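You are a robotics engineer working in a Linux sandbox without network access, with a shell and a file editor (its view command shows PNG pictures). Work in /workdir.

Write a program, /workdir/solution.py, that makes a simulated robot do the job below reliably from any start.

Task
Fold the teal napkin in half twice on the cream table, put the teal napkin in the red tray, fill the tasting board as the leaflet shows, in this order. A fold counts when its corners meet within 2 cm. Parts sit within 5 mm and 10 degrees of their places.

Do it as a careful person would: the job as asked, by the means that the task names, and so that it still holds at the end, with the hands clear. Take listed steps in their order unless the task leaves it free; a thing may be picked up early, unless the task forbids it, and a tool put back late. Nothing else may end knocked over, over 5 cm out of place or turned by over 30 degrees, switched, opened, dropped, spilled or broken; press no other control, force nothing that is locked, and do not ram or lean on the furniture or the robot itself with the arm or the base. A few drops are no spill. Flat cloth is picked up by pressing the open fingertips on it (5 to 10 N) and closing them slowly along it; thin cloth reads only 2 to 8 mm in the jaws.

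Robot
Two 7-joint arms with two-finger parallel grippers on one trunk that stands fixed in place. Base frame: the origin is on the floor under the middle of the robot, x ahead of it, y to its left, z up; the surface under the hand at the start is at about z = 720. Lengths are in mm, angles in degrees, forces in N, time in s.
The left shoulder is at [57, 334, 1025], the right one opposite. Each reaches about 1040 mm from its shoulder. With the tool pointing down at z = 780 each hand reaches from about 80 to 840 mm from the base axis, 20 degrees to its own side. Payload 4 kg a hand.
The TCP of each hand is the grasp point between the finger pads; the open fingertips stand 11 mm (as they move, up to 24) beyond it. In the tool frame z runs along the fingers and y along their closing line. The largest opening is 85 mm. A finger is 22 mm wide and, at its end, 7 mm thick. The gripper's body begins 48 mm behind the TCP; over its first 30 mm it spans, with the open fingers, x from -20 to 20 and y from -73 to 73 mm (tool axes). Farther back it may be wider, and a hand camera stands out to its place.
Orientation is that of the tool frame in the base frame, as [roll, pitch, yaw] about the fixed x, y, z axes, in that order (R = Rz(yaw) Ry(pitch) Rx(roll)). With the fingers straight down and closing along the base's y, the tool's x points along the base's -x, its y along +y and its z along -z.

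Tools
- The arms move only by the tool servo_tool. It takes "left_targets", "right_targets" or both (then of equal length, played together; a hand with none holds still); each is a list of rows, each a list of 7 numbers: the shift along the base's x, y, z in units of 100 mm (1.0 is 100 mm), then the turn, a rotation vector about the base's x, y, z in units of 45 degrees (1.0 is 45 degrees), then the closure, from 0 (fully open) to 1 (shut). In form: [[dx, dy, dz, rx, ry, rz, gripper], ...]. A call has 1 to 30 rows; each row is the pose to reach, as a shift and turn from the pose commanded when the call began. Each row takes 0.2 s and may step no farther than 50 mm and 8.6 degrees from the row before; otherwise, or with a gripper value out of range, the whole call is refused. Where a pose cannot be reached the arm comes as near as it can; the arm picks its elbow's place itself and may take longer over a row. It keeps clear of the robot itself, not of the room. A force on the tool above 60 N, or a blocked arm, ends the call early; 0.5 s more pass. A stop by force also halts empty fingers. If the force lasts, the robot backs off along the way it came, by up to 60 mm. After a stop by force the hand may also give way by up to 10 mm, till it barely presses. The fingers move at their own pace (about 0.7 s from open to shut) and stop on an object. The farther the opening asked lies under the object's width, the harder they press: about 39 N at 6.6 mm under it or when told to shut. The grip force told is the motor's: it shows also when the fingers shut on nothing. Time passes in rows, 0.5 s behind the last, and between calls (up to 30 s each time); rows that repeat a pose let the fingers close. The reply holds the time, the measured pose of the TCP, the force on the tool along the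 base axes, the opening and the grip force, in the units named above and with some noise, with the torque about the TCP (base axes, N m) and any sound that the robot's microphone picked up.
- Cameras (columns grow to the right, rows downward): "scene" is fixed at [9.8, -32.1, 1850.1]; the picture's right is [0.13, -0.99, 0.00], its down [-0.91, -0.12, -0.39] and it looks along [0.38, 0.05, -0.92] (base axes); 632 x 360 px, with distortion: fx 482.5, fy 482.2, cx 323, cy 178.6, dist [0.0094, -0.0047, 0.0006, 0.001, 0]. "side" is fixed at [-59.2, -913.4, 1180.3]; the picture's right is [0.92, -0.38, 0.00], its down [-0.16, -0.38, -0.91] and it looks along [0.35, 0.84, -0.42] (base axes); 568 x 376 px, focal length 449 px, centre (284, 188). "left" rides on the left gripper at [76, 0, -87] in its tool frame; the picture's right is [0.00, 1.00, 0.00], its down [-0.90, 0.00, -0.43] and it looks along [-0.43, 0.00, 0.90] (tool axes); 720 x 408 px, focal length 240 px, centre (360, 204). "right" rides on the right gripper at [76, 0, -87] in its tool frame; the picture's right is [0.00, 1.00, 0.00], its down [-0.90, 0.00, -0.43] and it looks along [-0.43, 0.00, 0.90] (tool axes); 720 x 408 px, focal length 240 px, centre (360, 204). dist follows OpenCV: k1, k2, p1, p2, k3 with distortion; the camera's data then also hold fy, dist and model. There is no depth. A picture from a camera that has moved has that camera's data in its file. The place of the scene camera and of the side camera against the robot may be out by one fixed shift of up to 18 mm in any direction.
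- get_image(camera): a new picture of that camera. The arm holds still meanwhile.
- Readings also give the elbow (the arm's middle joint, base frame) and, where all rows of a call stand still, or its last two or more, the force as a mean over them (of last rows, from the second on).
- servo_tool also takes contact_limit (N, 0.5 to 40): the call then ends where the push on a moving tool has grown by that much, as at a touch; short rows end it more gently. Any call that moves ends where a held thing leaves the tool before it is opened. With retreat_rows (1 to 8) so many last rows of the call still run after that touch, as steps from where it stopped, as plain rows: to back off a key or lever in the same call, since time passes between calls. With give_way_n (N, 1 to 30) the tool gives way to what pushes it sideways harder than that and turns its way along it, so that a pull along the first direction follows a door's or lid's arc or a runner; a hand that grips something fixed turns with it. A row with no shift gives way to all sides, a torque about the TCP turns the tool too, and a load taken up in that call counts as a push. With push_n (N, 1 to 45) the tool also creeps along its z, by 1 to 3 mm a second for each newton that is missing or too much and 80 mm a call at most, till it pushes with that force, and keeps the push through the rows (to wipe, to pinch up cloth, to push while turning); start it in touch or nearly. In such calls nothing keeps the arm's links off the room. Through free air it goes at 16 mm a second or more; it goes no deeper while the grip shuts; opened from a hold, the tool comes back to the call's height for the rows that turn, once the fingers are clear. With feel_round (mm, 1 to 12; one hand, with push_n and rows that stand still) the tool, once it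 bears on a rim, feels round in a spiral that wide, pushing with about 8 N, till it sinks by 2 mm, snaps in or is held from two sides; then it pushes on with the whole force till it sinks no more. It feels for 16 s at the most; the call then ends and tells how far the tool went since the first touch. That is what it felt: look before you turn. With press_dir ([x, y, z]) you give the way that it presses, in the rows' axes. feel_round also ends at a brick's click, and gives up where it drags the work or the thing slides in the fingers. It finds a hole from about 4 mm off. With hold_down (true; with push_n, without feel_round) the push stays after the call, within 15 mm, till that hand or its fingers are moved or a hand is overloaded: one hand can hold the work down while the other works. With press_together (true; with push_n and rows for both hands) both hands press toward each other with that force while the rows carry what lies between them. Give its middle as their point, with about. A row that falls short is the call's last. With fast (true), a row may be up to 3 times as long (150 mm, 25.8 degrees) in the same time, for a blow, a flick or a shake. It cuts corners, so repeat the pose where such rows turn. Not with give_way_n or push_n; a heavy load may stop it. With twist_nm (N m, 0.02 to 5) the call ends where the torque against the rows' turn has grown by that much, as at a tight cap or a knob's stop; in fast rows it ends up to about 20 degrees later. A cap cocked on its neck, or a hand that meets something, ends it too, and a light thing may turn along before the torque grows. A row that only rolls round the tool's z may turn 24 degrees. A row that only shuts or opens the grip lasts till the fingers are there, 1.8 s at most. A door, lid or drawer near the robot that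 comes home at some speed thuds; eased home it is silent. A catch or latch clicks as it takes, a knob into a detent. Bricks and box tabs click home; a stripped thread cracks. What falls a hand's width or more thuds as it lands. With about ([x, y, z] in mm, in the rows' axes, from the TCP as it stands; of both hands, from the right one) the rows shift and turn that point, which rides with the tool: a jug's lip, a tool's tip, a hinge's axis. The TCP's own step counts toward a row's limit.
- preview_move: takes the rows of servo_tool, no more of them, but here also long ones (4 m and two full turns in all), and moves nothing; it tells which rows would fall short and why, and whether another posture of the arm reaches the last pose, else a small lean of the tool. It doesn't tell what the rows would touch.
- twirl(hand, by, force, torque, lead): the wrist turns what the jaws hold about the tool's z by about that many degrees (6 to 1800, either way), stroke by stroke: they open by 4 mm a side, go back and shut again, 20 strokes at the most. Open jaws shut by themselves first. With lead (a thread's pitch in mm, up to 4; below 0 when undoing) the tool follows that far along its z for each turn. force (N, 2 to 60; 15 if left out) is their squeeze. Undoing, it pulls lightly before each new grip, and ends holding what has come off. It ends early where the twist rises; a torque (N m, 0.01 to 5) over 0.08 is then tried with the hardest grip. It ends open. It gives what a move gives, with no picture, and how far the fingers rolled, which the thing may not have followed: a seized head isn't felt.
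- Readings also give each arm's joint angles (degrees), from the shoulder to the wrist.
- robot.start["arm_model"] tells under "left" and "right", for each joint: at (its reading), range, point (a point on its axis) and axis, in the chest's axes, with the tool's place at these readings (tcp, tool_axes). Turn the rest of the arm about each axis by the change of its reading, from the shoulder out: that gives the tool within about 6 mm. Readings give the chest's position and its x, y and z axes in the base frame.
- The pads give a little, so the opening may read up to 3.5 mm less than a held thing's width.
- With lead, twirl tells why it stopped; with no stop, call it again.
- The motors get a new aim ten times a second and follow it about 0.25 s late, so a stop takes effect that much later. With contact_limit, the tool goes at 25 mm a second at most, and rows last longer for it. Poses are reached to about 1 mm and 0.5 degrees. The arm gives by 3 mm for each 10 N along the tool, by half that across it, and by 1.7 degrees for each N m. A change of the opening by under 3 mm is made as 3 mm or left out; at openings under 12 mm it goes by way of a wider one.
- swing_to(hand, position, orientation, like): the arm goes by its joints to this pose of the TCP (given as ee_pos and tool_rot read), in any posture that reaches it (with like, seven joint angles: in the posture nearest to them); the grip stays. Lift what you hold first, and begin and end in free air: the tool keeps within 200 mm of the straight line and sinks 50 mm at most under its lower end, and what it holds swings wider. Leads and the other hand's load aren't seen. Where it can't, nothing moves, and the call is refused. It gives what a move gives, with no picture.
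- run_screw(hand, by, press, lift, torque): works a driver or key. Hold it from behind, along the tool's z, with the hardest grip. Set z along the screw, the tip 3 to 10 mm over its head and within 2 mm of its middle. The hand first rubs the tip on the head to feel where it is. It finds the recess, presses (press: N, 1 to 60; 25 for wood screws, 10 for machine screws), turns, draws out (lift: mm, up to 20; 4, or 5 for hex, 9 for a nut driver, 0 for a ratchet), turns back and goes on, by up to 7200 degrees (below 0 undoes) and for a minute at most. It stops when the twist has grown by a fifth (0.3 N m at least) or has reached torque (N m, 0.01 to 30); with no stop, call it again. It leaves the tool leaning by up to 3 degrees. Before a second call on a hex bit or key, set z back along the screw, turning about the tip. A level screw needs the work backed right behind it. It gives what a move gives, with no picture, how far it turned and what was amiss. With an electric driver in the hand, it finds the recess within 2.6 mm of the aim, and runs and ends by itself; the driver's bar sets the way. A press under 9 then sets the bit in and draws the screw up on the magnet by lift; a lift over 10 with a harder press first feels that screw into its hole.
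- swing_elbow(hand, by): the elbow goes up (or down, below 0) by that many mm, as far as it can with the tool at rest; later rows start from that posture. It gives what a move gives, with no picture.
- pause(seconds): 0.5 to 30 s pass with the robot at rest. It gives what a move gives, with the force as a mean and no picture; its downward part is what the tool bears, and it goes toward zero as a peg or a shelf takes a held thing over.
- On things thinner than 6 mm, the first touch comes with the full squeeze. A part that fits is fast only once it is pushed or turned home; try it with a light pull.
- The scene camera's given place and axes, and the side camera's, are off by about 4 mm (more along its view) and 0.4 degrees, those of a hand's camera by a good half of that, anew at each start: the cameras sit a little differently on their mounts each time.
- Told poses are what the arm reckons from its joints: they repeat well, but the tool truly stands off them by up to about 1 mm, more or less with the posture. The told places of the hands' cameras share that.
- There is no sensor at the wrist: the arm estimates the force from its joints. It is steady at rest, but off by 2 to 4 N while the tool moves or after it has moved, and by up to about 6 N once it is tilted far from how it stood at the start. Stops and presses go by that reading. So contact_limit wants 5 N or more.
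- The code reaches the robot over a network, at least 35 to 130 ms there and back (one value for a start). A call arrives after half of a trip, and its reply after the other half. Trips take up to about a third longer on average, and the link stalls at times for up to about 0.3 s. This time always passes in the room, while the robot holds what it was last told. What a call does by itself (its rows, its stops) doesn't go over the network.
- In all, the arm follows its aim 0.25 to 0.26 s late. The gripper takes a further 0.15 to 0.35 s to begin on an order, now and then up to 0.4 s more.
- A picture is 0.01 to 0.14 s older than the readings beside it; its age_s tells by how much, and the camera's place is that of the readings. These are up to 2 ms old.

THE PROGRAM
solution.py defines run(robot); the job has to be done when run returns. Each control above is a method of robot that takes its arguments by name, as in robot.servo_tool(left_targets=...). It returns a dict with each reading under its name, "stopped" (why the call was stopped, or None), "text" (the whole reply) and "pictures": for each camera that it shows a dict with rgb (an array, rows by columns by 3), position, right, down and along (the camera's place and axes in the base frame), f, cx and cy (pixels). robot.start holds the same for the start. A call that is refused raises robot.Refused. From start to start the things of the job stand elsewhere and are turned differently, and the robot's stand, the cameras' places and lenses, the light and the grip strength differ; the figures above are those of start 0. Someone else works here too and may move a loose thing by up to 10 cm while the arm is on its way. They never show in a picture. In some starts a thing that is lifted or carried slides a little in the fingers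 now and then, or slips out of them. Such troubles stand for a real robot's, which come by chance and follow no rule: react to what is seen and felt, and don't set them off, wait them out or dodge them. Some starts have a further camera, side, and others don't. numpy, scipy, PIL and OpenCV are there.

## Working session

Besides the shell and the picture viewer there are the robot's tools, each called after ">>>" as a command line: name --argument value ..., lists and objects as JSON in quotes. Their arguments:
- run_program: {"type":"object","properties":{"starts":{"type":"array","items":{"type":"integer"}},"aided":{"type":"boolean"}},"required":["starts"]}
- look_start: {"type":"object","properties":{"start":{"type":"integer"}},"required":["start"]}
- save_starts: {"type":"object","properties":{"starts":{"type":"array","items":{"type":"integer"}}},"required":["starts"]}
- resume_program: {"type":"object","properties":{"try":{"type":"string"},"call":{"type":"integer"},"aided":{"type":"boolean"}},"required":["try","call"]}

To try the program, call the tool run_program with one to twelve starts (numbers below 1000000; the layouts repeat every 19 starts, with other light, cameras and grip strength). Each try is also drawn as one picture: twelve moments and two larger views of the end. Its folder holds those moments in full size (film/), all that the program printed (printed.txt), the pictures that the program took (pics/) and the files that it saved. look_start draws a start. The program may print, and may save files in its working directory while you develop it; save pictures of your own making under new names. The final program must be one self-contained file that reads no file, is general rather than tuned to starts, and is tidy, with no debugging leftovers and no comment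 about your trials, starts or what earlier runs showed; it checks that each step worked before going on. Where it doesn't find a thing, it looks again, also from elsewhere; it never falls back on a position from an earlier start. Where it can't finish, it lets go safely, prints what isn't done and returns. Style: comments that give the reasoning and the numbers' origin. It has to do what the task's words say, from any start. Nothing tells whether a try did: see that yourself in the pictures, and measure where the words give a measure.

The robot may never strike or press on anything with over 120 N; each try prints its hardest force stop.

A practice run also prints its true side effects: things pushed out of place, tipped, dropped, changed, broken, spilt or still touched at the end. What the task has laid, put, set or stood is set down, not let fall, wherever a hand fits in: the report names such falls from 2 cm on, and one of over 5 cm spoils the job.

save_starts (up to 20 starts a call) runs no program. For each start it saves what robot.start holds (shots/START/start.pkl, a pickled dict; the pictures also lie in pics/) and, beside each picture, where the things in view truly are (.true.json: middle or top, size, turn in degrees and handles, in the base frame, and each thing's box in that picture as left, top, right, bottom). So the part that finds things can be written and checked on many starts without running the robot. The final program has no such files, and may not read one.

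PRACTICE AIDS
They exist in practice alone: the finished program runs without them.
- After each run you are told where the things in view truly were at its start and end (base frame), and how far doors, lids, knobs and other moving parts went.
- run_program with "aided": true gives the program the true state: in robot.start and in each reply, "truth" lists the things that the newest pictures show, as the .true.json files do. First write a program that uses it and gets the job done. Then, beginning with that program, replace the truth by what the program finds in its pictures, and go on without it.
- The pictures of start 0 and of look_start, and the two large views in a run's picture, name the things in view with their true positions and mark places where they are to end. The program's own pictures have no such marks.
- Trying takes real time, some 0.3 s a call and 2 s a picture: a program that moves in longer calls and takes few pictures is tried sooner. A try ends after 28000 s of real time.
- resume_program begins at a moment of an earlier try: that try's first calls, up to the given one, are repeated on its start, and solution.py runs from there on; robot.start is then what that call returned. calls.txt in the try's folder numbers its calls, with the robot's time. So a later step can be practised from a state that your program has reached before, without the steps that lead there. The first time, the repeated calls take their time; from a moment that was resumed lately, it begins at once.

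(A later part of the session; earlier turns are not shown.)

```bash
cd /workdir; cat src/e_cloth.py; cat src/h_run.py
```

```text
class Cloth:
    """Looks at the napkin, pinches it, and trails it over the table."""

    def __init__(self, job, centre):
        self.job, self.arms, self.room = job, job.arms, job.room
        self.centre = centre   # where the napkin was last seen or laid
        self.body = {}         # for each grip: the bearing in which the cloth leaves it, less the hand's yaw
        self.grip = {}         # for each grip on a corner: its depth and opening

    def outline(self, hand, z=TABLE + 1):
        return Outline(self.arms.picture(hand), self.room, z)

    def look(self, height=480.0, yaw=-90.0, z=TABLE + 1):
        """The whole outline, from the right hand's camera."""
        self.job.park("left")
        for attempt in range(4):
            outline = Outline(self.job.view("right", self.centre, height + 50 * attempt, yaw), self.room, z)
            if outline.area:
                moved, self.centre = norm(outline.centre - self.centre), outline.centre
                if outline.whole and (moved < 60 or attempt):
                    break
        if not outline.area:
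            raise GiveUp("the napkin is not to be seen")
        dbg.cloth('look', outline)  #D
        return outline

    def pinch_pose(self, hand, xy, ridge, opening=PINCH_OPENING, turn=0.0):
        """The hand's pose for a ridge at xy along the bearing `ridge`, with room to turn by `turn` afterwards.

        It leans, about the closing line, only where it could not reach or would come too near to something.
        """
        options = []
        for half in (0, 180):
            yaw = self.arms.allowed_yaw(hand, xy, ridge + half)
            strain = max(abs(yaw + t - self.arms.middle_yaw(hand, xy)) for t in (0, turn))
            for lean in range(-36, 37, 3):
                pose = Pose(at(xy, TABLE + 11 * np.sin(np.radians(abs(lean)))), yaw, lean * heading(yaw), opening)
                pose.p -= tip_reach(opening) * pose.axes[:, 2]
                if self.arms.reaches(hand, pose) and self.job.gap(hand, pose) > 2:
                    cost = max(strain - 120, 0) + 3 * max(12 - self.job.gap(hand, pose), 0) + abs(lean)
                    options.append((cost + 0.03 * abs(yaw - self.arms.yaw[hand]), pose))
        if not options:
            raise Setback("no hand can get at the napkin there")
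        return min(options, key=lambda option: option[0])[1]

    def touch(self, hand, pose):
        """Sets the fingertips down on the cloth; gives the pose in which they bear on it."""
        self.job.go({hand: pose.shifted(9 * UP)}, step=30)
        self.arms.move({hand: pose.shifted(-8 * UP)}, step=4, contact_limit=5)
        return self.arms.pose(hand)

    def press(self, rows, force=PINCH_FORCE, **options):
        self.arms.play(rows, **({"push_n": force, "press_dir": [0, 0, -1]} if force else {}), **options)

    def withdraw(self, ways, step):
        """Takes open hands off the cloth. The robot stops if cloth that clung to a finger drops off, which is no fault here."""
        if "left the tool" in (self.arms.move(ways, step=step) or ""):
            self.arms.move({hand: poses[-1] for hand, poses in ways.items()}, step=step)

    def tighten(self, hands, layers, force=PINCH_FORCE):
        """Jaws that have stopped on a wad stay weak; it unrolls when they ease off and shut again."""
        arms = self.arms
        for ease in (6, 10, 14):
            loose = [hand for hand in hands if arms.width(hand) > 2 * LAYER * layers + 1.2 or arms.squeeze(hand) < 12]
            if loose:
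                dbg.log('    wad', dbg.ws())  #D
                self.press({hand: [arms.pose(hand).but(opening=o) for o in (arms.width(hand) + ease, 0)] for hand in loose}, force)
                dbg.log('    again', dbg.ws())  #D

    def pinch(self, hand, pose, body, layers=2, force=PINCH_FORCE):
        """Presses the open fingertips on the cloth and shuts them slowly along it; tells whether they hold a ridge."""
        now = self.touch(hand, pose)
        self.press({hand: [now.but(opening=pose.opening * part) for part in (1, 0.85, 0.7, 0.5, 0.3, 0.15, 0, 0)]}, force)
        self.tighten([hand], layers, force)
        self.job.go({hand: self.arms.pose(hand).shifted(6 * UP)}, step=3)
        self.body[hand] = body - pose.yaw
        dbg.log('  pinch', hand, now.p, round(now.yaw), now.lean.round(), 'op', pose.opening, 'w', self.arms.width(hand), self.arms.squeeze(hand))  #D
        if 1.3 < self.arms.width(hand) < 12:   # two layers read 1.5 to 2 mm; less is only a fringe, much more is not cloth
            return True
        self.withdraw({hand: [self.arms.pose(hand).but(opening=pose.opening), pose.shifted(40 * UP)]}, 15)
        return False

    def pinch_at(self, hand, pose, body):
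        """Pinches at a place on a hem, a little deeper in and wider each time that it fails."""
        for attempt in range(3):
            if self.pinch(hand, pose.shifted(at(3 * attempt * heading(body), 0)).but(opening=pose.opening + 5 * attempt), body):
                return
        raise Setback("the fingers shut on no cloth")

    def gather(self, hands):
        """Raises a ridge between fingertips that stand open just above flat cloth, and shuts them on it.

        They bear on the cloth only until the ridge is complete. If they went on, they would drag more of the
        uppermost layer after them, from one side only, and that layer would come out short.
        """
        arms = self.arms
        now = {hand: arms.pose(hand) for hand in hands}
        self.press({hand: [pose.but(opening=pose.opening - RIDGE * max(part, 0)) for part in np.linspace(-0.5, 1, 10)]
                    for hand, pose in now.items()})
        dbg.log('  half', dbg.ws(), [(arms.pose(h).p[2].round(1), arms.force(h)[2].round(1)) for h in hands])  #D
        now = {hand: arms.pose(hand).shifted(3.5 * UP) for hand in hands}   # the arm has given by 2.4 mm
        arms.play({hand: [pose.but(opening=pose.opening * part) for part in (1, 1, 0.5, 0, 0)] for hand, pose in now.items()})
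        dbg.log('  pinched', dbg.ws(), [(arms.pose(h).p[2].round(1), arms.force(h)[2].round(1)) for h in hands])  #D

    def flatten(self, openings):
        """`gather` in reverse, up to each hand's opening."""
        self.press({hand: [self.arms.pose(hand).but(opening=max(o, 13)) for o in np.linspace(-12, opening, 12)]
                    for hand, opening in openings.items()})
        self.withdraw({hand: [self.arms.pose(hand).shifted(14 * UP)] for hand in openings}, 40)

    def pinch_layers(self, grips, layers):
        """Pinches one or two flat layers with both hands at once, which raises one straight ridge between them.

        If a hand lacks a layer or has crumpled its ridge, the ridge is flattened and taken anew.
        """
        arms, least = self.arms, {1: 1.6, 2: 2.95}[layers]   # a ridge of one layer reads 2.3 to 2.8 mm, one of two 3 to 4.3
        for _ in range(4):
            self.job.go({hand: [pose.shifted(9 * UP), pose.shifted(3 * UP)] for hand, pose in grips.items()}, step=30)
            self.gather(HANDS)
            self.tighten(HANDS, layers, 0)
            # The pads give by 0.02 mm for each newton.
            thick = {hand: arms.width(hand) + 0.02 * arms.squeeze(hand) for hand in HANDS}
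            dbg.truth('try', 'right')  #D
            if all(least < thick[hand] < least + 3.5 for hand in HANDS):
                return
            self.flatten({hand: pose.opening + 4 for hand, pose in grips.items()})
            grips = {hand: pose.but(opening=pose.opening + 3 * (thick[hand] < least)) for hand, pose in grips.items()}
        raise Setback("the fingers do not get all layers of the napkin")

    def take_corner(self, hand, corner, grip=FREE_CORNER, turn=0.0, single=False):
        """Finds a corner again from close by and pinches a ridge along its bisector, which leaves no crease in a hem.

        With `single` it wants the upper layer alone: the less room between the fingers, the fewer layers rise.
        """
        depth, opening = grip
        for attempt in range(3):
            pose = self.pinch_pose(hand, corner.p + depth * corner.inward, bearing(corner.inward), opening, turn)
            self.job.travel(hand, pose.shifted(100 * UP))
            corner = (self.outline(hand).corner_like(corner, 70)
                      or Outline(self.job.view(hand, corner.p, 270, pose.yaw), self.room).corner_like(corner, 115))
            if corner is None:
                raise Setback("the napkin's corner is no longer where it was")
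            body, self.grip[hand] = bearing(corner.inward), (depth, opening)
            pose = self.pinch_pose(hand, corner.p + depth * corner.inward, body, opening, turn)
            if norm((pose.p - self.arms.pose(hand).p)[:2]) > 35 or abs(pose.yaw - self.arms.yaw[hand]) > 40:
                self.job.travel(hand, pose.shifted(70 * UP))
            if not self.pinch(hand, pose, body):
                depth, opening = depth + 12, opening + 10
            elif single and attempt < 2 and self.arms.width(hand) > 2 * LAYER + 0.85:
                self.iron(hand, pose, opening + 4)
                depth, opening = max(depth - 8, 16), opening - 8
            else:
                return
        raise Setback("the fingers shut on no cloth")

    def iron(self, hand, pose, opening=PINCH_OPENING + 14):
        """A pinch in reverse: opening under pressure, the fingertips draw a ridge or a crease flat."""
        now = self.touch(hand, pose.but(opening=0.0))
        self.press({hand: [now.but(opening=opening * part) for part in (0, 0.2, 0.4, 0.6, 0.8, 1, 1, 1)]})
        now = self.arms.pose(hand)
        self.withdraw({hand: [now.shifted(10 * UP), now.shifted(50 * UP)]}, 14)

    def iron_corner(self, hand, corner, across):
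        """Irons a corner across its bisector, which takes out a ridge, or along it, which turns a dog's ear back."""
        depth, opening = (30, PINCH_OPENING + 14) if across else (2 * corner.blunt + 14, 4 * corner.blunt + 24)
        pose = self.pinch_pose(hand, corner.p + depth * corner.inward, bearing(corner.inward) + 90 * (not across))
        self.job.travel(hand, pose.but(opening=0.0).shifted(35 * UP))
        self.iron(hand, pose, min(opening, FULL_OPEN))

    def uncurl(self, hand, corner):
        """Strokes a curled tip outwards and presses it flat; it is met near its end, or the whole cloth would slide."""
        pose = self.pinch_pose(hand, corner.p + 7 * corner.inward, bearing(corner.inward) + 90, 0.0)
        self.job.travel(hand, pose.shifted(at(30 * corner.inward, 40)))
        self.job.go({hand: [pose.shifted(at(30 * corner.inward, 10)), pose.shifted(at(9 * corner.inward, 8))]}, step=12)
        self.arms.move({hand: [pose.shifted(2 * UP), pose.shifted(-8 * UP)]}, step=4, contact_limit=5)
        self.job.go({hand: pose.shifted(40 * UP)}, step=20)

    def holds(self, hand):
        """Empty jaws shut to nothing."""
        return self.arms.opening[hand] < 1 and self.arms.width(hand) > 0.45

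    def tips(self, hand):
        pose = self.arms.pose(hand)
        return pose.p + TIP * pose.axes[:, 2]

    def carry(self, ways, **options):
        stopped = self.arms.move(ways, **options)
        if stopped or not all(self.holds(hand) for hand in ways):
            raise Setback(stopped or "the napkin slipped from the fingers")

    def held_at(self, hand, point, body):
        """The pose with the fingertips at `point` and the cloth leaving them along the bearing `body`."""
        middle = self.arms.middle_yaw(hand, point)
        yaw = np.clip(self.arms.allowed_yaw(hand, point, body - self.body[hand]), middle - 155, middle + 155)
        return self.job.fingertips_at(hand, point, yaw, 0.0)

    def over_table(self, longest, shortest, low):
        """A course for `trail` that lays cloth of a length between the two given down on the table.

        The lower end first brushes the table over a shallow ramp, which turns it backwards; then the hands sink a
        little less than they advance, which keeps the cloth taut.
        """
        run = 15 + 1.1 * (shortest - 46 - low)
        return [(run + 2 * (longest - shortest + 48), longest + 8), (run, shortest - 40), (15, low + 6), (0, low)]

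    def over_edge(self, length, x, low):
        """A course for `trail` that dips the cloth beyond the table's near edge and draws it over that edge up to x.

        The table is too slippery to turn back a tip that touches down pointing forwards, but the edge always does.
        """
        edge = self.room.near_edge
        dip = x - max(edge - 40, (edge + STAND[0]) / 2)
        return [(dip, length + STAND[1] - TABLE + 20), (dip, length - 75), (x - edge - 45, 85), (15, low + 12), (0, low)]

    def trail(self, ends, way, course):
        """Lifts the napkin until it hangs free, then lays it down behind hands that go along `way`.

        `ends` holds each hand's last pose; `course` lists how far back from there, and how high, the fingertips are.
        """
        arms, hands = self.arms, list(ends)
        last = {hand: pose.p + TIP * pose.axes[:, 2] for hand, pose in ends.items()}

        def pose(hand, point, like):
            return self.job.in_reach(hand, like.but(p=point - TIP * like.axes[:, 2]))

        def on_course(hand, back, height):
            return pose(hand, at(last[hand][:2] - back * way, max(TABLE + height, last[hand][2])), ends[hand].but(lean=upright[hand]))

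        # Up over the cloth's own middle, so that it sweeps nothing; then across, two hands swinging round each other.
        upright = {hand: end.lean * (abs(unit(end.lean) @ way) < 0.5) for hand, end in ends.items()}
        now = {hand: self.tips(hand) for hand in hands}
        first = {hand: last[hand][:2] - course[0][0] * way for hand in hands}
        here, there = (np.mean([points[hand][:2] for hand in hands], axis=0) for points in (now, first))
        over, top = (here + self.centre) / 2, TABLE + course[0][1] + 20
        ways = {}
        for hand in hands:
            start, arm, final = arms.pose(hand), now[hand][:2] - here, first[hand] - there
            ways[hand] = [start.shifted(25 * UP), pose(hand, at(over + arm, max(top, now[hand][2] + 25)), start)]
            for t in (1 / 3, 2 / 3, 1):
                side = heading(bearing(arm) + t * wrap(bearing(final) - bearing(arm))) * (norm(arm) + t * (norm(final) - norm(arm)))
                like = start.towards(ends[hand].but(lean=upright[hand]), t)
                ways[hand].append(pose(hand, at(over + t * (there - over) + side, top), like))
        self.carry({hand: poses[:1] for hand, poses in ways.items()}, step=10)
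        self.carry({hand: poses[1:] for hand, poses in ways.items()}, step=30, rest=4)
        dbg.truth('hang', 'scene')  #D
        # Reach may ask for another lean halfway along a leg than at its ends.
        points = [np.array(a) + t * (np.array(b) - a) for a, b in zip(course, course[1:]) for t in (0, 0.5)]
        self.carry({hand: [on_course(hand, *point) for point in points] + [ends[hand]] for hand in hands}, step=22)
        self.centre = np.mean([point[:2] for point in last.values()], axis=0) - way * course[0][1] / 2

    def let_go(self, wipes):
        """Opens the fingers and wipes each pair away by its vector, which lays the ridge over instead of hooking it."""
        now = {hand: self.arms.pose(hand).but(opening=40.0) for hand in wipes}
        self.arms.move(now, rest=2)
        self.arms.move({hand: [pose.shifted(at(wipes[hand], 0)), pose.shifted(at(1.2 * wipes[hand], 70))]
                        for hand, pose in now.items()}, step=14)

    def floor(self, xy):
        """The lowest height at which opening fingertips stay clear of what stands at xy."""
        return max([TABLE + 6] + [TABLE + box.height + 8 for box in self.room.solids() + [self.room.things["tray"]]
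                                  if box.distance(np.array(xy[:2])) < 40])

    def put_down(self, over):
        """Lets go of whatever the hands still hold. If it hangs, they first lay it down by the place `over`.

        So they do if it lies across the tray's rim, on which it would catch and drag the tray along when it is taken up.
        """
        holding = [hand for hand in HANDS if self.holds(hand)]
        for hand in set(HANDS) - set(holding):
            if self.arms.opening[hand] < 30:
                self.let_go({hand: np.zeros(2)})
            self.job.park(hand)
        if holding:
            now = {hand: self.tips(hand) for hand in holding}
            if any(point[2] > TABLE + 50 or self.room.things["tray"].distance(point[:2]) < 15 for point in now.values()):
                shift, ways = over - np.mean(list(now.values()), axis=0)[:2], {}
                for hand, point in now.items():
                    end, top, yaw = point[:2] + shift, max(point[2] + 30, TABLE + 130), self.arms.pose(hand).yaw
                    ways[hand] = [self.job.fingertips_at(hand, p, yaw, 0.0)
                                  for p in (at(point, top), at(end, top), at(end, self.floor(end) + 25))]
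                self.arms.move(ways, step=25)
                self.centre = (self.centre + over) / 2
            self.let_go({hand: np.zeros(2) for hand in holding})


# --------------------------------------------------------------------- job

def run(robot):
    job = Job(Arms(robot), Room())
    scout = Scout(job)
    tray, parts, undone = Tray(job, scout), Parts(job, scout), []

    def attempt(what, action):
        try:
            action()
            dbg.log('DONE', what, job.arms.reply['clock'], dbg.now())  #D
            return True
        except (GiveUp, ValueError, IndexError) as why:   # the last two come of a picture that shows nothing usable
            undone.append(f"{what}: {why}")
            dbg.log('GIVEUP', undone[-1])  #D
            return False

    def make_room():
        napkin.centre = scout.survey().centre
        napkin.choose_spot()
        tray.clear_away(napkin.work_area(), napkin.centre)

    def set_tasters_aside():
        try:
            parts.clear_away(napkin.spot)
        finally:
            parts.put_back()

    napkin = Napkin(job, tray, None)
    if attempt("the whole job", make_room):
        attempt("clearing the table", set_tasters_aside)
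        attempt("folding the napkin", napkin.fold_twice)
        if napkin.spine is None:
            undone.append("putting the napkin in the tray: it is not folded")
        else:
            attempt("putting the napkin in the tray", lambda: job.retry(napkin.into_tray, lambda: job.lift("right")))
        attempt("putting the tray back", lambda: tray.put_back(napkin.centre))
        attempt("filling the board", lambda: undone.extend(parts.fill()))
        for hand in HANDS:
            attempt(f"clearing the {hand} hand", lambda: job.park(hand))
    dbg.truth('END', 'scene')  #D
    print("Not done: " + "; ".join(undone) if undone else "The job is done.")
```

```bash
cd /workdir; cat src/g_parts.py
```

```text
# ----------------------------------------------------------- tasting board

class Parts:
    """Moves the tasters and pegs with the left hand."""

    TASTER_GRIP = 43.0   # TCP above a taster's foot: the pads then hold its rim and stay clear of the board

    def __init__(self, job, scout):
        self.job, self.arms, self.room, self.scout = job, job.arms, job.room, scout
        self.origin = None  # the pose in which the held part was taken
        self.taken = None   # a pose in which it is upright
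        self.foot = None    # its lower end, in the tool's axes
        self.left_at = None   # where a part last left the fingers
        self.slot = None    # the rack's slot of a peg that has been taken, until that peg is in the board
        self.seated = {}    # what is in the board, with its place in the board's axes

    # ---- handling

    def foot_place(self):
        pose = self.arms.pose("left")
        return pose.p + pose.axes @ self.foot

    def with_foot_at(self, point, turn):
        pose = self.taken.turned(turn)
        return pose.but(p=point - pose.axes @ self.foot)

    def roomiest(self, poses, without):
        """Of some poses, the nearest one that has room enough."""
        def merit(pose):
            # A leaning hand is best off with the arm half stretched.
            turn, strain = abs(pose.yaw - self.arms.yaw["left"]), abs(norm(self.arms.extension("left", pose)) - 520)
            cost = 0.02 * turn + (0.05 + 0.0005 * strain) * norm(pose.lean) + norm(self.arms.overreach("left", pose))
            return min(self.room.hand_gap(pose, without), 12) - cost - max(self.arms.wrist_bend("left", pose) - 108, 0)
        return max(poses, key=merit)

    def yaws(self, place):
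        return self.arms.middle_yaw("left", place) + np.arange(-140, 141, 10)

    def unload(self):
        if self.job.loads.pop("left", None):
            self.left_at = self.foot_place()[:2]

    def holds(self):
        """Empty jaws either reach their opening without force, or are shut."""
        if self.arms.squeeze("left") < 1.2 or self.arms.width("left") < 1.5:
            self.unload()
        return "left" in self.job.loads

    def carry(self, goal, without=()):
        self.job.travel("left", goal, without)
        if not self.holds():
            raise Setback("the part slipped from the fingers")

    def grasp(self, pose, foot, width, opening, radius, lying=False):
        """Goes down round a part, shuts the jaws to `opening`, and lifts the part clear of its hole.

        `radius` is the room that the part needs. Round one that is lying, the fingertips go down until they touch.
        """
        self.job.go({"left": pose.shifted(32 * UP)}, step=30)
        if lying:
            self.arms.move({"left": pose}, step=4, contact_limit=9)
            pose = self.arms.pose("left")
        else:
            self.job.go({"left": pose}, step=5, contact_limit=10)
        self.job.go({"left": pose.but(opening=opening)}, rest=3)
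        self.origin = self.taken = self.arms.pose("left")
        self.foot = self.taken.axes.T @ (foot - self.taken.p) * [1, 0, 1]   # the jaws have centred it
        dbg.part('gripped', self)  #D
        if self.arms.width("left") < width + 3:
            slack = 18 * (width < 20)   # a peg may slide down in the fingers by about that much
            self.job.loads["left"] = (norm(self.foot) - 0.8 * radius + slack, radius)
        if not self.holds():
            raise Setback("the fingers missed the part")
        self.job.go({"left": self.taken.shifted(28 * UP)}, step=10)

    def release(self, opening, away=UP):
        """Lets go, draws back, and gives the picture from there."""
        now = self.arms.pose("left").but(opening=opening)
        self.unload()
        self.arms.move({"left": now}, rest=3)
        self.arms.move({"left": [now.shifted(15 * away), now.shifted(55 * away)]}, step=16)
        dbg.part('released')  #D
        return self.arms.picture("left")

    def lower(self, mouth, turn, depth, force=7):
        """Lowers the part at a place until it bears or is that deep; gives how far below the place its foot has come."""
        above = self.with_foot_at(mouth + 6 * UP, turn)
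        # The part may have slid down in the fingers, so the way to just above the place is felt too.
        if not self.arms.move({"left": above}, step=3.5, contact_limit=7):
            self.job.go({"left": above})   # a second go takes out what the first fell short by
            dbg.part('above', self, mouth)  #D
            self.arms.move({"left": above.shifted(-(depth + 6) * UP)}, step=2.5, contact_limit=force)
        dbg.part('lowered', self, mouth)  #D
        if not self.holds():
            raise Setback("the part slipped from the fingers")
        return mouth[2] - self.foot_place()[2]

    def feel_in(self, mouth):
        """Feels round for the hole that the part has missed; gives the same as `lower`."""
        self.arms.play({"left": [self.arms.pose("left")] * 3}, push_n=8, press_dir=[0, 0, -1], feel_round=4)
        dbg.part('felt', self, mouth); dbg.log(self.arms.reply['text'][:200])  #D
        return mouth[2] - self.foot_place()[2]

    def bare_places(self, without=()):
        """Places on the table round the board, and how far each is from the nearest thing or edge."""
        places = self.room.things["board"].place(lattice(np.arange(-90, 270, 10), np.arange(-200, 210, 10), [0])[:, :2])
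        return places, np.minimum(self.room.gap(places, without), -self.room.table.distance(places))

    # ---- board

    def board_place(self, local, height=BOARD_TOP):
        return at(self.room.things["board"].place(local), TABLE + height)

    def find_board(self):
        """Finds the board anew; what is in it has moved with it."""
        self.scout.search("board")
        board = self.room.things["board"]
        view = self.job.view("left", board.centre, 250 + self.job.loads.get("left", (0,))[0] / 2, 180)
        seen = [(local, place[:2]) for local, place in self.scout.holes(view) if local not in self.seated.values()]
        if seen:
            board.centre = board.centre + np.median([place - board.place(local) for local, place in seen], axis=0)
        for name, local in self.seated.items():
            self.room.things[name].centre = board.place(local)
        dbg.found('board', board, len(seen))  #D

    # ---- tasters

    def taster_foot(self, name):
        """Finds the taster that the hand hovers over by the hole in its top."""
        view = self.arms.picture("left")
        box = self.scout.confirm(name, view)
        top = view.hole(at(box.centre, TABLE + box.height), PEGS["wafer"].bore, 8)
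        if top is None:
            raise Setback(f"the {name} taster's top is not to be seen")
        box.centre = top[:2]
        return top - TASTER_TOP * UP

    def take_taster(self, name):
        def grip(foot, yaw):
            return self.job.leaning("left", foot + self.TASTER_GRIP * UP, 0, yaw, 70.0, level=True)

        if self.holds():
            return
        box, self.left_at = self.room.things[name], None
        foot = at(box.centre, TABLE + box.height - TASTER_TOP)
        pose = self.roomiest([grip(foot, yaw) for yaw in self.yaws(foot)], [name])
        self.job.travel("left", pose.shifted(85 * UP))
        foot = self.taster_foot(name)
        dbg.aim(name + ' taster', foot)  #D
        self.grasp(grip(foot, pose.yaw), foot, 49.5, 45.0, 28)

    def over(self, name, foot, height):
        """Carries the held taster to above a place, turned so that the jaws have room to open; gives that turn."""
        poses = [self.with_foot_at(foot, yaw - self.taken.yaw).but(opening=62.0) for yaw in self.yaws(foot)]
        turn = self.roomiest(poses, [name]).yaw - self.taken.yaw
        self.carry(self.with_foot_at(foot + height * UP, turn), [name])
        return turn

    def stand(self, name, area=None):
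        """Stands the held taster on the nearest free place, well away from an area if one is given."""
        places, free = self.bare_places([name])
        merit = np.minimum(free, 62) - 0.01 * np.linalg.norm(places - self.foot_place()[:2], axis=1)
        foot = at(places[np.argmax(merit + (np.minimum(area.distance(places) - 130, 0) if area else 0))], TABLE)
        self.lower(foot, self.over(name, foot, 25), 12)
        box = self.room.things[name]
        box.centre, box.height = foot[:2], TASTER_TOP
        self.release(64.0)

    def set_upright(self, name):
        """If a taster has tipped, takes it by its rim, the hand leaning by half as much, and stands it on the table."""
        box = self.room.things[name]
        place, self.left_at = box.centre if self.left_at is None else self.left_at, None
        rim, axis, rating = tipped_taster(self.scout.views_round(place, 270), name, place, 110)
        box.centre, tilt = rim[:2] if rating > 0.55 else place, np.degrees(np.arccos(axis[2]))
        dbg.tipped(name, rim, axis, rating)  #D
        if rating < 0.55 or tilt < 15:
            return

        def merit(pose):
            return min(self.room.hand_gap(pose, [name, "board"]), 10) + min(self.leeway(pose), 0) - 0.1 * abs(norm(pose.lean) - tilt / 2)

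        # Beyond 58 degrees the gripper's body would come too near to the table.
        poses = [Pose(rim, self.arms.allowed_yaw("left", rim, bearing(axis) + half), -lean * unit(axis[:2]), 68.0)
                 for half in (0, 180) for lean in np.linspace(max(tilt - 58, 0), min(tilt, 58), 7)]
        pose = max((pose.shifted((TASTER_RIM - self.TASTER_GRIP) * pose.axes[:, 2]) for pose in poses), key=merit)
        self.job.travel("left", pose.shifted(70 * UP), [name])
        self.grasp(pose, rim - TASTER_RIM * axis, 49.5, 45.0, 45, lying=True)
        self.taken = self.aligned(axis, UP)
        self.job.lift("left")
        self.stand(name)

    def clear_away(self, area):
        """Moves the tasters that are near an area of the table to free places on the left."""
        def set_aside(name):
            self.take_taster(name)
            self.stand(name, area)

        for name in sorted(FLAVOURS, key=lambda name: -self.room.things[name].centre[1]):
            if area.distance(self.room.things[name].centre) < 78:
                self.job.park("right")
                self.job.retry(lambda: set_aside(name), lambda: self.recover(name))

    def seat_taster(self, name):
        self.take_taster(name)
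        mouth = self.board_place(WELLS[name])
        turn = self.over(name, mouth - 10 * UP, 30)
        # The taster hides its well, but the board's edges show whether that is still in its place.
        board = self.room.things["board"]
        rating = rate([self.arms.picture("left")], model("board"), board.centre[None], board.yaw)[0]
        dbg.log('  board there %.2f' % rating)  #D
        if rating < 0.2:
            raise Setback("the board was not where it had been")
        depth = self.lower(mouth, turn, WELL_DEPTH + 10)
        if depth < 6:
            depth = self.feel_in(mouth)
        if depth < 6:
            self.job.lift("left")
            self.stand(name)
            raise Setback(f"the {name} taster would not go into its well")
        box = self.room.things[name]
        box.centre, box.height = mouth[:2], BOARD_TOP - WELL_DEPTH + TASTER_TOP
        top = self.release(62.0).hole(at(mouth, TABLE + box.height), PEGS["wafer"].bore)
        dbg.log('  top', None if top is None else (top - mouth).round(1))  #D
        if top is None:
            raise Setback(f"the {name} taster does not sit in its well")
        self.seated[name] = WELLS[name]

    # ---- pegs

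    def take_peg(self, kind):
        """Takes the peg of that kind that is nearest to the hand's camera, with the jaws on its flat faces."""
        if self.holds():
            return
        if self.slot is not None:
            return self.retrieve(kind)
        peg, slot = PEGS[kind], min((y for y, other in self.room.slots.items() if other == kind), default=None)
        if slot is None:
            raise GiveUp(f"no {kind} is left in the rack")

        def grip():
            rack = self.room.things["rack"]
            foot = at(rack.place((0, slot)), TABLE + RACK_FLOOR)
            return self.job.leaning("left", foot + (peg.length - 4) * UP, 0, rack.yaw + 90, 28.0, level=True), foot

        self.job.travel("left", self.job.in_reach("left", grip()[0].shifted(110 * UP)))
        self.scout.confirm("rack", self.arms.picture("left"))
        dbg.aim(kind, grip()[1])  #D
        try:
            self.grasp(*grip(), peg.thickness, peg.squeeze_to, 15)
        finally:
            if "left" in self.job.loads:
                self.slot = slot
                del self.room.slots[slot]

    def find_foot(self, kind, mouth, turn):
        """Holds the peg over bare table near a place, and measures where its end is, at the height taken for it."""
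        places, free = self.bare_places()
        background = places[np.argmax(np.minimum(free, 45) - 0.02 * np.linalg.norm(places - mouth[:2] - [100, 0], axis=1))]
        pose = self.with_foot_at(at(background, max(mouth[2] + 35, TABLE + 80)), turn)
        foot = pose.p + pose.axes @ self.foot
        sight = foot - pose.p - pose.axes @ HAND_CAMERA
        self.carry(pose.shifted(at(sight[:2] * (foot[2] - TABLE) / sight[2], 0)))
        foot = self.arms.picture("left").peg_end(self.foot_place(), PEGS[kind].end)
        if foot is None:
            raise Setback(f"the {kind}'s end is not to be seen")
        dbg.part('foot %s w %.1f' % ((foot - self.foot_place())[:2].round(1), dbg.band), self)  #D
        pose = self.arms.pose("left")
        self.foot = pose.axes.T @ (foot - pose.p)

    def insert(self, kind, name, local, height):
        """Takes a peg and sets it into the hole at that place of the board and that height."""
        peg, board, mouth = PEGS[kind], self.room.things["board"], self.board_place(local, height)
        self.take_peg(kind)
        turn = board.yaw + 90 - self.taken.yaw
        for attempt in range(3):
            self.find_foot(kind, mouth, turn)
            self.carry(self.with_foot_at(mouth + 35 * UP, turn))
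            found = self.arms.picture("left").hole(mouth, peg.bore)
            dbg.log('  hole', None if found is None else (found - mouth).round(1), round(dbg.contrast, 2))  #D
            if found is None:
                raise Setback(f"the hole for the {kind} is not to be seen")
            # A wafer would break if it were driven home, so it is let go just short of the bottom.
            depth = self.lower(found, turn, peg.depth - 3, 5) if kind == "wafer" else self.lower(found, turn, peg.depth + 10)
            if depth < 6 and attempt:
                depth = self.feel_in(found)
            if depth >= 6:
                break
            # A touch beside the hole tells the peg's true length below the fingers. A wafer that stops so high has made one.
            if kind != "wafer":
                beside = found + at(11 * heading(board.yaw), 0)
                self.carry(self.with_foot_at(beside + 35 * UP, turn))
                depth = self.lower(beside, turn, 5)
            self.foot = self.foot + self.arms.pose("left").axes.T @ (min(depth, 0) * UP)
        else:
            raise Setback(f"the {kind} would not go into its hole")
        view, foot = self.release(24.0), height - peg.depth
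        # A peg may lean in its hole, which moves its upper part by some millimetres.
        leans = found[:2] + lattice(range(-8, 9, 2), range(-8, 9, 4), [0])[:, :2]
        rating = rate([view], [(kind, peg_points(kind, (0, 0), foot))], leans, board.yaw).max()
        dbg.log('  stands %.2f' % rating)  #D
        if rating < 0.3:
            raise Setback(f"the {kind} does not stand in its hole")
        self.room.things[name], self.seated[name] = peg_box(kind, found, board.yaw, foot), local

    # ---- dropped pegs

    def retrieve(self, kind):
        """Gets a dropped peg back into the hand, held as if it came from the rack.

        One that is lying has to be turned by 90 degrees: it is taken with the hand leaning 45 degrees towards its foot,
        and stood in the rack with the hand leaning as far the other way. That needs room, so it may be laid out first.
        """
        def slant(axis):
            return self.slant_grip(kind, stray.middle - length / 2 * axis, axis)

        def ease(axis):
            return min(self.room.hand_gap(slant(axis)) - 8, self.leeway(slant(axis)))

        length = PEGS[kind].length
        placed = [(name.split()[0], self.room.things[name]) for name in self.seated if name not in FLAVOURS]
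        try:
            for _ in range(5):
                stray = self.scout.stray(kind, self.left_at, placed)
                if stray.axis[2] > 0.7:
                    # The fit puts a standing peg some 3 mm too high, and does not tell a slight lean well.
                    return self.take_by_head(kind, stray.point(-3), stray.axis if stray.axis[2] < 0.98 else UP, bearing(stray.across))
                if kind == "wafer":   # its two ends are alike
                    stray.axis = max(stray.axis, -stray.axis, key=ease)
                if max(stray.point(0)[2], stray.point(length)[2]) < TABLE + 15 and ease(stray.axis) > 0:
                    foot, across = self.stand_in_rack(stray, slant(stray.axis))
                    return self.take_by_head(kind, foot, UP, across)
                self.lay_out(stray)
            raise Setback(f"the dropped {kind} could not be stood up")
        except Setback:
            self.put_back()
            raise

    def aligned(self, axis, target):
        """The pose in which the peg that was taken lying along `axis` lies along `target` instead."""
        return Pose.of(self.origin.p, rotation(axis, target) @ self.origin.axes, self.origin.yaw, self.origin.opening)

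    def take_by_head(self, kind, foot, axis, across):
        """Takes a peg that stands along `axis`, with the width of its head along the bearing `across`."""
        peg = PEGS[kind]
        head, lean = foot + (peg.length - 4) * axis, -unit(axis[:2]) * np.degrees(np.arccos(axis[2]))
        yaws = [yaw for yaw in self.yaws(head) if peg.width == peg.thickness or abs(wrap(yaw - across, 180)) < 22]
        poses = [self.job.leaning("left", head, 0, yaw, 34.0, level=True) for yaw in yaws]
        pose = self.roomiest([pose.but(lean=pose.lean + lean) for pose in poses], ["rack"])
        self.job.travel("left", pose.shifted(60 * UP))
        dbg.aim(kind, foot + peg.length / 2 * axis)  #D
        self.grasp(pose, foot, peg.thickness, peg.squeeze_to, 15)
        self.taken = self.aligned(axis, UP)

    def stem_grip(self, kind, point, yaw, lean):
        """The pose with the fingertips round a point of the stem, or on the table; it leans about the closing line."""
        opening = PEGS[kind].stem + 18
        tips = at(point, max(point[2] - 7, TABLE - 1.5) + 11 * np.sin(np.radians(abs(lean))))
        pose = Pose(tips, self.arms.allowed_yaw("left", point, yaw), lean * heading(yaw), opening)
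        return pose.shifted(-tip_reach(opening) * pose.axes[:, 2])

    def slant_grip(self, kind, foot, axis):
        return self.stem_grip(kind, at(foot + 37 * axis, TABLE), bearing(axis), -45)

    def leeway(self, pose):
        """The degrees that are left to the last joint; far below 0 if a pose, or one above it, is out of reach."""
        reached = all(self.arms.reaches("left", pose.shifted(rise * UP)) for rise in (0, 60))
        return 150 - abs(pose.yaw - self.arms.middle_yaw("left", pose.p)) - 200 * (not reached)

    def take_by_stem(self, stray, pose, foot):
        peg = PEGS[stray.kind]
        self.job.travel("left", pose.shifted(70 * UP), ["rack"])
        dbg.aim(stray.kind, stray.middle)  #D
        self.grasp(pose, foot, peg.stem, peg.squeeze_to, 60, lying=True)

    def lay_out(self, stray):
        """Lays a peg on open table, turned so that the leaning hand gets at it."""
        def merit(pose):
            gripping = pose.shifted(6 * UP)   # it need only just reach round the stem
            room = min(self.room.hand_gap(gripping, ["rack", "board"]), 10) + 2 * min(self.room.hand_gap(gripping, ["rack"]), 0)
            return room - 0.15 * norm(pose.lean) - 0.03 * norm(pose.p - stray.middle) + min(self.leeway(pose), 0)

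        def laid(place, angle):
            foot = at(place - 40 * heading(angle), TABLE + 8)
            return foot, self.arms.allowed_yaw("left", place, self.taken.yaw + angle - bearing(level)) - self.taken.yaw

        def ease(place, angle):
            foot, turn = laid(place, angle)
            poses = self.with_foot_at(foot, turn), self.slant_grip(stray.kind, foot, at(heading(angle), 0))
            return min(min(self.room.hand_gap(pose), self.leeway(pose), 45) - 0.05 * abs(norm(self.arms.extension("left", pose)) - 500)
                       for pose in poses)

        pose = max((self.stem_grip(stray.kind, stray.point(length), bearing(stray.axis) + half + skew, lean)
                    for length in (10, 22, 34, 46) for half in (0, 180) for skew in (0, -12, 12) for lean in range(-36, 37, 12)), key=merit)
        dbg.log('  lay_out merit %.1f' % merit(pose), pose.lean.round())  #D
        self.take_by_stem(stray, pose, stray.point(0))
        # The jaws have turned it square to their closing line.
        level = heading(self.origin.yaw) * np.sign(heading(self.origin.yaw) @ stray.axis[:2])
        self.taken = self.aligned(at(level * norm(stray.axis[:2]), stray.axis[2]), at(level, 0))
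        self.job.lift("left")
        places = self.room.table.place(lattice(np.arange(-220, 180, 40), np.arange(-160, 600, 40), [0])[:, :2])
        places = places[(places[:, 0] > 320) & (places[:, 1] > -80)]   # elsewhere the leaning arm would meet the robot
        free = np.minimum(self.room.gap(places), -self.room.table.distance(places))
        places = places[free >= min(70, np.percentile(free, 90))]
        place, angle = max(((place, angle) for place in places for angle in range(0, 360, 30)), key=lambda choice: ease(*choice))
        dbg.log('  lay_out ease %.1f' % ease(place, angle), place, angle); dbg.ang = angle  #D
        foot, turn = laid(place, angle)
        self.carry(self.with_foot_at(foot + 25 * UP, turn))
        self.lower(foot, turn, 12, 5)
        self.release(30.0)
        self.left_at = place

    def stand_in_rack(self, stray, pose):
        """Stands a lying peg in its old slot; gives its foot and the bearing of its head's width there."""
        peg = PEGS[stray.kind]
        view = self.job.view("left", self.room.things["rack"].place((0, self.slot)), 230, 90)
        rack = self.scout.confirm("rack", view)
        mouth = view.hole(at(rack.place((0, self.slot)), TABLE + RACK_TOP), peg.bore)
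        dbg.log('  slot', mouth)  #D
        if mouth is None:
            raise Setback("the rack's hole is not to be seen")
        self.take_by_stem(stray, pose, at(stray.point(0), TABLE + peg.stem / 2))
        self.taken = self.aligned(at(heading(self.origin.yaw), 0), UP)
        # The hand comes in slantwise from the rack's front, where its camera passes the other pegs.
        turns = [yaw - self.taken.yaw for yaw in self.yaws(mouth) if abs(wrap(yaw - rack.yaw)) < 62]
        turn = self.roomiest([self.with_foot_at(mouth - 16 * UP, turn) for turn in turns], ["rack"]).yaw - self.taken.yaw
        self.job.lift("left")
        self.carry(self.with_foot_at(mouth + 40 * UP, turn))
        # Only the corners of the pads hold it, so it would turn in them if it were rubbed about; it taps instead.
        for offset in rings([(0, 0)], [0], 0, 1).tolist() + rings([(0, 0)], [2.0, 3.8], 0, 6).tolist():
            if self.lower(mouth + offset, turn, 17, 5) > 9:
                self.release(24.0, -self.arms.pose("left").axes[:, 2])
                return at(mouth, TABLE + RACK_FLOOR), self.arms.yaw["left"] + 90
        self.job.lift("left")
        raise Setback(f"the {stray.kind} would not go into the rack")

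    # ---- all

    def recover(self, source):
        """Gets the hand clear, and finds the part's source again if it was lost."""
        holding = self.holds()
        dbg.part('LOST' if not holding else 'recover')  #D
        self.job.lift("left")
        if "left" in self.job.stuck:
            self.job.park("left")
            self.job.straighten("left")
        if not holding:
            if source in FLAVOURS:
                self.set_upright(source)
            self.scout.search(source)

    def put_back(self):
        """Sets a part that could not be placed down where it was taken."""
        if self.holds():
            self.job.lift("left")
            self.carry(self.origin.shifted(45 * UP))
            self.arms.move({"left": self.origin}, step=3, contact_limit=6)
            self.release(self.arms.width("left") + 15)
        elif self.arms.pose("left").p[2] < TABLE + 90:
            self.job.lift("left")

    def fill(self):
        """Goes through the leaflet's steps in their order; gives what was left undone."""
        def into_board(local, kind):
            name = f"{kind} in hole {list(HOLES).index(local) + 1}"
            return name, "rack", partial(self.insert, kind, name, local, BOARD_TOP)

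        def wafer(flavour):
            if flavour not in self.seated:
                raise GiveUp("its taster is not in the board")
            self.insert("wafer", "wafer in " + flavour, WELLS[flavour], self.room.things[flavour].height)

        def recover(source):
            self.recover(source)
            self.find_board()

        pegs, undone = [into_board(local, kind) for local, kind in HOLES.items()], []
        steps = pegs[:1] + [(name + " taster", name, partial(self.seat_taster, name)) for name in FLAVOURS]
        steps += [("wafer in " + name, "rack", partial(wafer, name)) for name in FLAVOURS] + pegs[1:]
        self.job.park("right")
        for name, source, action in steps:
            self.slot = None
            dbg.log('STEP', name, self.arms.reply['clock']); dbg.limit(dbg.cap2)  #D
            try:
                self.job.retry(action, partial(recover, source), 4)
            except GiveUp as why:
                undone.append(f"{name}: {why}")
                dbg.log('GIVEUP', undone[-1])  #D
                self.put_back()
        return undone
```

```bash
cd /workdir; sed -n 1,140p src/a_motion.py; grep -n "wafer" runs/078_start3884/log.txt | head -60
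```

```text
from collections import namedtuple
from functools import cached_property, partial

import cv2
import numpy as np
from scipy import ndimage, optimize
from scipy.spatial.transform import Rotation

HANDS = ("left", "right")
OTHER = {"left": "right", "right": "left"}
UP = np.array([0.0, 0.0, 1.0])
FULL_OPEN = 85.0
HAND_CAMERA = np.array([76.0, 0.0, -87.0])   # in the tool's axes


class GiveUp(Exception):
    """A step that cannot be finished; the message says why."""


class Setback(GiveUp):
    """A step that went wrong, but may work when it is tried afresh."""


# ---------------------------------------------------------------- geometry

def unit(v):
    v = np.asarray(v, float)
    return v / max(np.linalg.norm(v), 1e-9)


def norm(v):
    return float(np.linalg.norm(v))


def heading(degrees):
    return np.array([np.cos(np.radians(degrees)), np.sin(np.radians(degrees))])


def bearing(v):
    return float(np.degrees(np.arctan2(v[1], v[0])))


def perp(v):
    return np.array([-v[1], v[0]])


def wrap(angle, period=360.0):
    return (angle + period / 2) % period - period / 2


def at(xy, z):
    return np.array([xy[0], xy[1], z], float)


def tip_reach(opening):
    """How far the fingertips stand beyond the TCP: 11 mm open, 24 mm shut, on the arc of a 57 mm link."""
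    return np.sqrt(57.15 ** 2 - (opening / 2 - 5.5) ** 2) - 32.55


def rotation(source, target):
    """The matrix of the shortest turn that takes one direction to another."""
    axis = np.cross(source, target)
    return Rotation.from_rotvec(unit(axis) * np.arctan2(norm(axis), np.dot(source, target))).as_matrix()


# ------------------------------------------------------------------ motion

class Pose:
    """A hand's aim: TCP, yaw about the vertical, lean and jaw opening.

    At yaw 0 the fingers point down and close along y, and the hand camera looks along +x. The yaw is not wrapped,
    since the last joint is not endless. `lean` is the level direction in which the fingers point, times the
    degrees by which they do so.
    """

    def __init__(self, p, yaw, lean=(0.0, 0.0), opening=FULL_OPEN):
        self.p, self.yaw, self.opening = np.array(p, float), float(yaw), float(opening)
        self.lean = np.array(lean, float)

    @classmethod
    def of(cls, p, axes, near_yaw, opening):
        """The pose with those tool axes, its yaw within half a turn of `near_yaw`."""
        lean = unit(axes[:2, 2]) * np.degrees(np.arccos(np.clip(-axes[2, 2], -1, 1)))
        turn = cls(p, 0.0, lean).axes.T @ axes
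        return cls(p, near_yaw + wrap(-bearing(turn[:2, 0]) - near_yaw), lean, opening)

    def but(self, **changes):
        return Pose(**{**vars(self), **changes})

    def shifted(self, by):
        return self.but(p=self.p + by)

    def turned(self, by):
        """Turned about the vertical, so that what the hand holds upright stays so."""
        return self.but(yaw=self.yaw + by, lean=norm(self.lean) * heading(bearing(self.lean) + by))

    def towards(self, other, t):
        return Pose(**{k: v + t * (getattr(other, k) - v) for k, v in vars(self).items()})

    @property
    def axes(self):
        tilt = Rotation.from_rotvec([self.lean[1], -self.lean[0], 0.0], degrees=True)
        return (tilt * Rotation.from_euler("z", self.yaw, degrees=True)).as_matrix() @ np.diag([-1.0, 1.0, -1.0])


class Arms:
    """The robot's tools in terms of absolute poses."""

    SHOULDER = {"left": np.array([57.0, 334.0, 1025.0]), "right": np.array([57.0, -334.0, 1025.0])}
    UPPER_ARM, FOREARM, WRIST_BACK = 421.0, 314.0, 310.0   # from the arm model; the last runs from the wrist joint to the TCP
    WRIST_RANGE = (280.0, 715.0)   # shoulder to wrist joint: 260 mm folded up and 734 mm stretched, less margins

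    def __init__(self, robot):
        self.robot, self.reply = robot, robot.start
        self.yaw, self.opening = {}, {}
        self.lens = {hand: np.zeros(3) for hand in HANDS}   # how far each camera sits off its told place, in its axes
        self.cream = {}                                     # the table's colour in each camera's first picture
        for hand in HANDS:
            self.unwrap_yaw(hand)
            self.opening[hand] = min(self.width(hand), FULL_OPEN) if self.squeeze(hand) < 10 else 0.0

    def width(self, hand):
        return self.reply[hand + "_grip_width"]

    def squeeze(self, hand):
        return self.reply[hand + "_finger_force"]

    def force(self, hand):
        return np.array(self.reply.get(hand + "_mean force", self.reply[hand + "_wrist_force"]), float)

    def pose(self, hand):
        """The measured pose, with the opening that was last asked for."""
        axes = Rotation.from_euler("xyz", self.reply[hand + "_tool_rot"], degrees=True).as_matrix()
        return Pose.of(self.reply[hand + "_ee_pos"], axes, self.yaw[hand], self.opening[hand])

    def extension(self, hand, pose):
        """The vector from the shoulder to the wrist joint."""
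        return pose.p - self.WRIST_BACK * pose.axes[:, 2] - self.SHOULDER[hand]

    def overreach(self, hand, pose):
161:STEP wafer in vanilla 788.6
163:791.0 #346 AIM wafer 
171:STEP wafer in strawberry 810.5
173:812.6 #362 AIM wafer 
181:847.1 #386 STRAY wafer 290 fit 1.08 [519. 328. 753.] tilt 90 head -140 across -50
183:853.2 #387 AIM wafer 
189:880.5 #405 STRAY wafer 290 fit 1.37 [405.  -6. 725.] tilt 90 head 30 across 120
192:892.8 #408 AIM wafer 
197:919.5 #422 AIM wafer 
205:STEP wafer in chocolate 938.7
207:940.9 #438 AIM wafer 
```

```bash
cd /workdir; grep -n "PEGS = " -A12 src/*.py | head -40; awk '/STEP wafer/{f=1} f' runs/078_start3884/log.txt | cut -c1-190 | head -90
```

```text
src/c_find.py:13:PEGS = {"number": Peg(88, 9, 9, 28, 3.2, 5.0, 2.0, 14.0), "spoon": Peg(88, 6, 3, 18, 0.0, 3.9, 0.0, 14.0),
src/c_find.py-14-        "wafer": Peg(70, 10, 10, 10, 3.2, 5.5, 7.0, 23.0)}
src/c_find.py-15-SLOTS = {y: kind for y, kind in zip(range(-120, 121, 40), ["number"] + 3 * ["spoon"] + 3 * ["wafer"])}
src/c_find.py-16-SHAPES = {   # footprint, height and rounding
src/c_find.py-17-    "table": ((610, 1290), 0, 0), "board": ((96, 245), BOARD_TOP, 0), "rack": ((50, 275), 95, 0),
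src/c_find.py-18-    "leaflet": ((193, 420), 265, 0), "tray": ((210, 210), 20, 10), **{name: ((0, 0), TASTER_TOP, 25) for name in FLAVOURS},
src/c_find.py-19-}
src/c_find.py-20-
src/c_find.py-21-
src/c_find.py-22-def lattice(xs, ys, zs):
src/c_find.py-23-    return np.array([(x, y, z) for x in xs for y in ys for z in zs], float)
src/c_find.py-24-
src/c_find.py-25-
STEP wafer in vanilla 788.6
  found rack 0.98 [532. 248.]
791.0 #346 AIM wafer 
   795.7 gripped foot [534.3 287.6 727. ] w 8.2 7.3 F [-0.  1. -1.]
   799.6 foot [-0.1  0.2] w 7.2 foot [429.1 265.3 819.5] w 8.2 6.6 F [-0.  0.  0.]
  hole [-0.3  0.3  0. ] 0.47
   804.6 above foot [322.  312.4 791.2] to mouth [ 0.1 -0.7  6.2] w 8.2 6.8 F [-1.  1. -0.]
   807.4 lowered foot [321.  313.3 764.3] to mouth [ -0.8   0.3 -20.7] w 8.2 7.1 F [ 1.  0. -0.]
   810.5 released w 23.8 0.0 F [-1.  1. -0.]
  stands 1.01
STEP wafer in strawberry 810.5
  found rack 0.98 [532. 248.]
812.6 #362 AIM wafer 
   817.2 gripped foot [534.6 328.1 727. ] w 6.9 15.8 F [1. 1. 0.]
STOP servo_tool stopped in row 7 (left hand): the held thing left the tool; the commanded pose is now the measured one
SETBACK stopped in row 7 (left hand): the held thing left the tool; the commanded pose is now the measured one
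   820.3 LOST w 7.3 0.1 F [ 1.  1. -1.]
  found rack 0.98 [532. 248.]
  found board 0.83 [334. 226.]
  found board 3.00 [331. 225.]
847.1 #386 STRAY wafer 290 fit 1.08 [519. 328. 753.] tilt 90 head -140 across -50
  lay_out merit 2.8 [-0. -0.]
853.2 #387 AIM wafer 
   858.5 gripped foot [545.3 351.6 753.3] w 5.6 21.7 F [-2.  1.  7.]
  lay_out ease 44.5 [404.44444444 -14.11111111] 210
   868.7 above foot [439.7   6.3 734.6] to mouth [0.6 0.4 6.6] w 5.6 21.8 F [-1.  1.  0.]
   870.6 lowered foot [438.7   5.9 724.4] to mouth [-0.4  0.  -3.6] w 5.6 21.0 F [-1.  0.  1.]
   874.0 released w 30.0 0.1 F [-0.  1. -1.]
880.5 #405 STRAY wafer 290 fit 1.37 [405.  -6. 725.] tilt 90 head 30 across 120
  found rack 0.97 [532. 249.]
  slot [535.19668161 327.7973084  749.        ]
892.8 #408 AIM wafer 
   898.1 gripped foot [436.5  10.1 725. ] w 7.3 3.0 F [ 0. -0.  5.]
   910.9 above foot [534.7 328.2 755. ] to mouth [-0.5  0.4  6. ] w 7.3 2.4 F [-1.  0.  2.]
   913.5 lowered foot [535.8 328.2 732.1] to mouth [  0.6   0.4 -16.9] w 7.3 2.5 F [0. 0. 2.]
   916.6 released w 24.1 0.0 F [0. 0. 2.]
919.5 #422 AIM wafer 
   923.6 gripped foot [535.5 327.5 727. ] w 7.6 3.3 F [-0.  1.  1.]
   927.7 foot [-0.3  2.2] w 6.5 foot [429.9 183.1 819.1] w 7.6 3.5 F [1. 1. 1.]
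  hole [-1.3 -0.5  0. ] 0.49
   932.8 above foot [322.3 233.7 791. ] to mouth [0.7 0.9 6. ] w 7.6 3.5 F [-0.  1.  0.]
   935.6 lowered foot [321.  232.8 764.9] to mouth [ -0.6  -0.  -20.1] w 7.6 4.3 F [0. 1. 0.]
   938.7 released w 24.1 0.0 F [0. 2. 0.]
  stands 1.01
STEP wafer in chocolate 938.7
  found rack 0.98 [532. 249.]
940.9 #438 AIM wafer 
   945.6 gripped foot [536.8 368.9 727. ] w 8.2 6.4 F [-0.  1.  1.]
   950.3 foot [-0.2 -1. ] w 7.2 foot [427.4 102.3 819.5] w 8.2 6.7 F [0. 1. 0.]
  hole [ 0.9 -0.7  0. ] 0.51
   955.4 above foot [322.4 152.2 791.8] to mouth [ 0.8 -0.5  6.8] w 8.2 6.3 F [0. 2. 0.]
   958.1 lowered foot [321.9 152.8 764.9] to mouth [  0.3   0.1 -20.1] w 8.2 6.4 F [ 1.  1. -0.]
   961.3 released w 23.8 0.2 F [0. 1. 0.]
  stands 1.01
STEP spoon in hole 2 961.3
  found rack 1.00 [532. 249.]
963.3 #454 AIM spoon 
   968.0 gripped foot [529.1 168.6 727. ] w 2.6 37.6 F [-0.  1.  1.]
   971.7 foot [-0.4 -0.2] w 4.3 foot [460.2 245.9 800. ] w 2.6 37.7 F [1. 1. 0.]
  hole [-1.5 -0.1  0. ] 0.44
   976.9 above foot [359.6 277.5 746.5] to mouth [-1.  -0.7  6.5] w 2.6 37.5 F [0. 0. 0.]
   979.8 lowered foot [360.7 278.  726. ] to mouth [  0.1  -0.2 -14. ] w 2.6 37.3 F [0. 0. 2.]
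   982.9 released w 24.1 0.0 F [1. 0. 0.]
  stands 1.01
STEP spoon in hole 3 982.9
  found rack 1.00 [532. 249.]
985.2 #470 AIM spoon 
   990.0 gripped foot [529.6 209.  727. ] w 2.6 37.4 F [0. 1. 1.]
   993.5 foot [-0.2 -0.4] w 4.3 foot [449.5 166.5 800.6] w 2.6 37.3 F [-0.  1.  1.]
  hole [-0.1 -0.1  0. ] 0.44
   998.5 above foot [360.8 198.4 746.2] to mouth [0.9 0.2 6.2] w 2.6 37.7 F [0. 0. 0.]
   1001.4 lowered foot [360.1 197.9 725.6] to mouth [  0.3  -0.4 -14.4] w 2.6 37.8 F [-0.  1.  2.]
   1004.6 released w 24.1 0.1 F [-0.  1. -1.]
  stands 1.01
STEP spoon in hole 4 1004.6
  found rack 1.00 [532. 249.]
1006.7 #486 AIM spoon 
   1011.3 gripped foot [530.9 248.6 727. ] w 2.6 37.1 F [0. 1. 0.]
   1015.5 foot [-0.2  0. ] w 4.4 foot [447.6  85.5 799.9] w 2.6 37.1 F [-0.  1.  0.]
  hole [2.1 0.1 0. ] 0.44
   1020.7 above foot [360.  118.3 745.9] to mouth [ 0.1 -0.2  5.9] w 2.6 37.1 F [0. 0. 1.]
   1023.2 lowered foot [360.5 117.6 725.8] to mouth [  0.5  -0.9 -14.2] w 2.6 37.7 F [-0.  1.  1.]
   1026.7 released w 24.1 0.0 F [-0.  1. -0.]
  stands 1.01
DONE filling the board 1026.7 16:01:01
DONE clearing the left hand 1029.6 16:01:03
DONE clearing the right hand 1029.6 16:01:03
1029.6 END
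```

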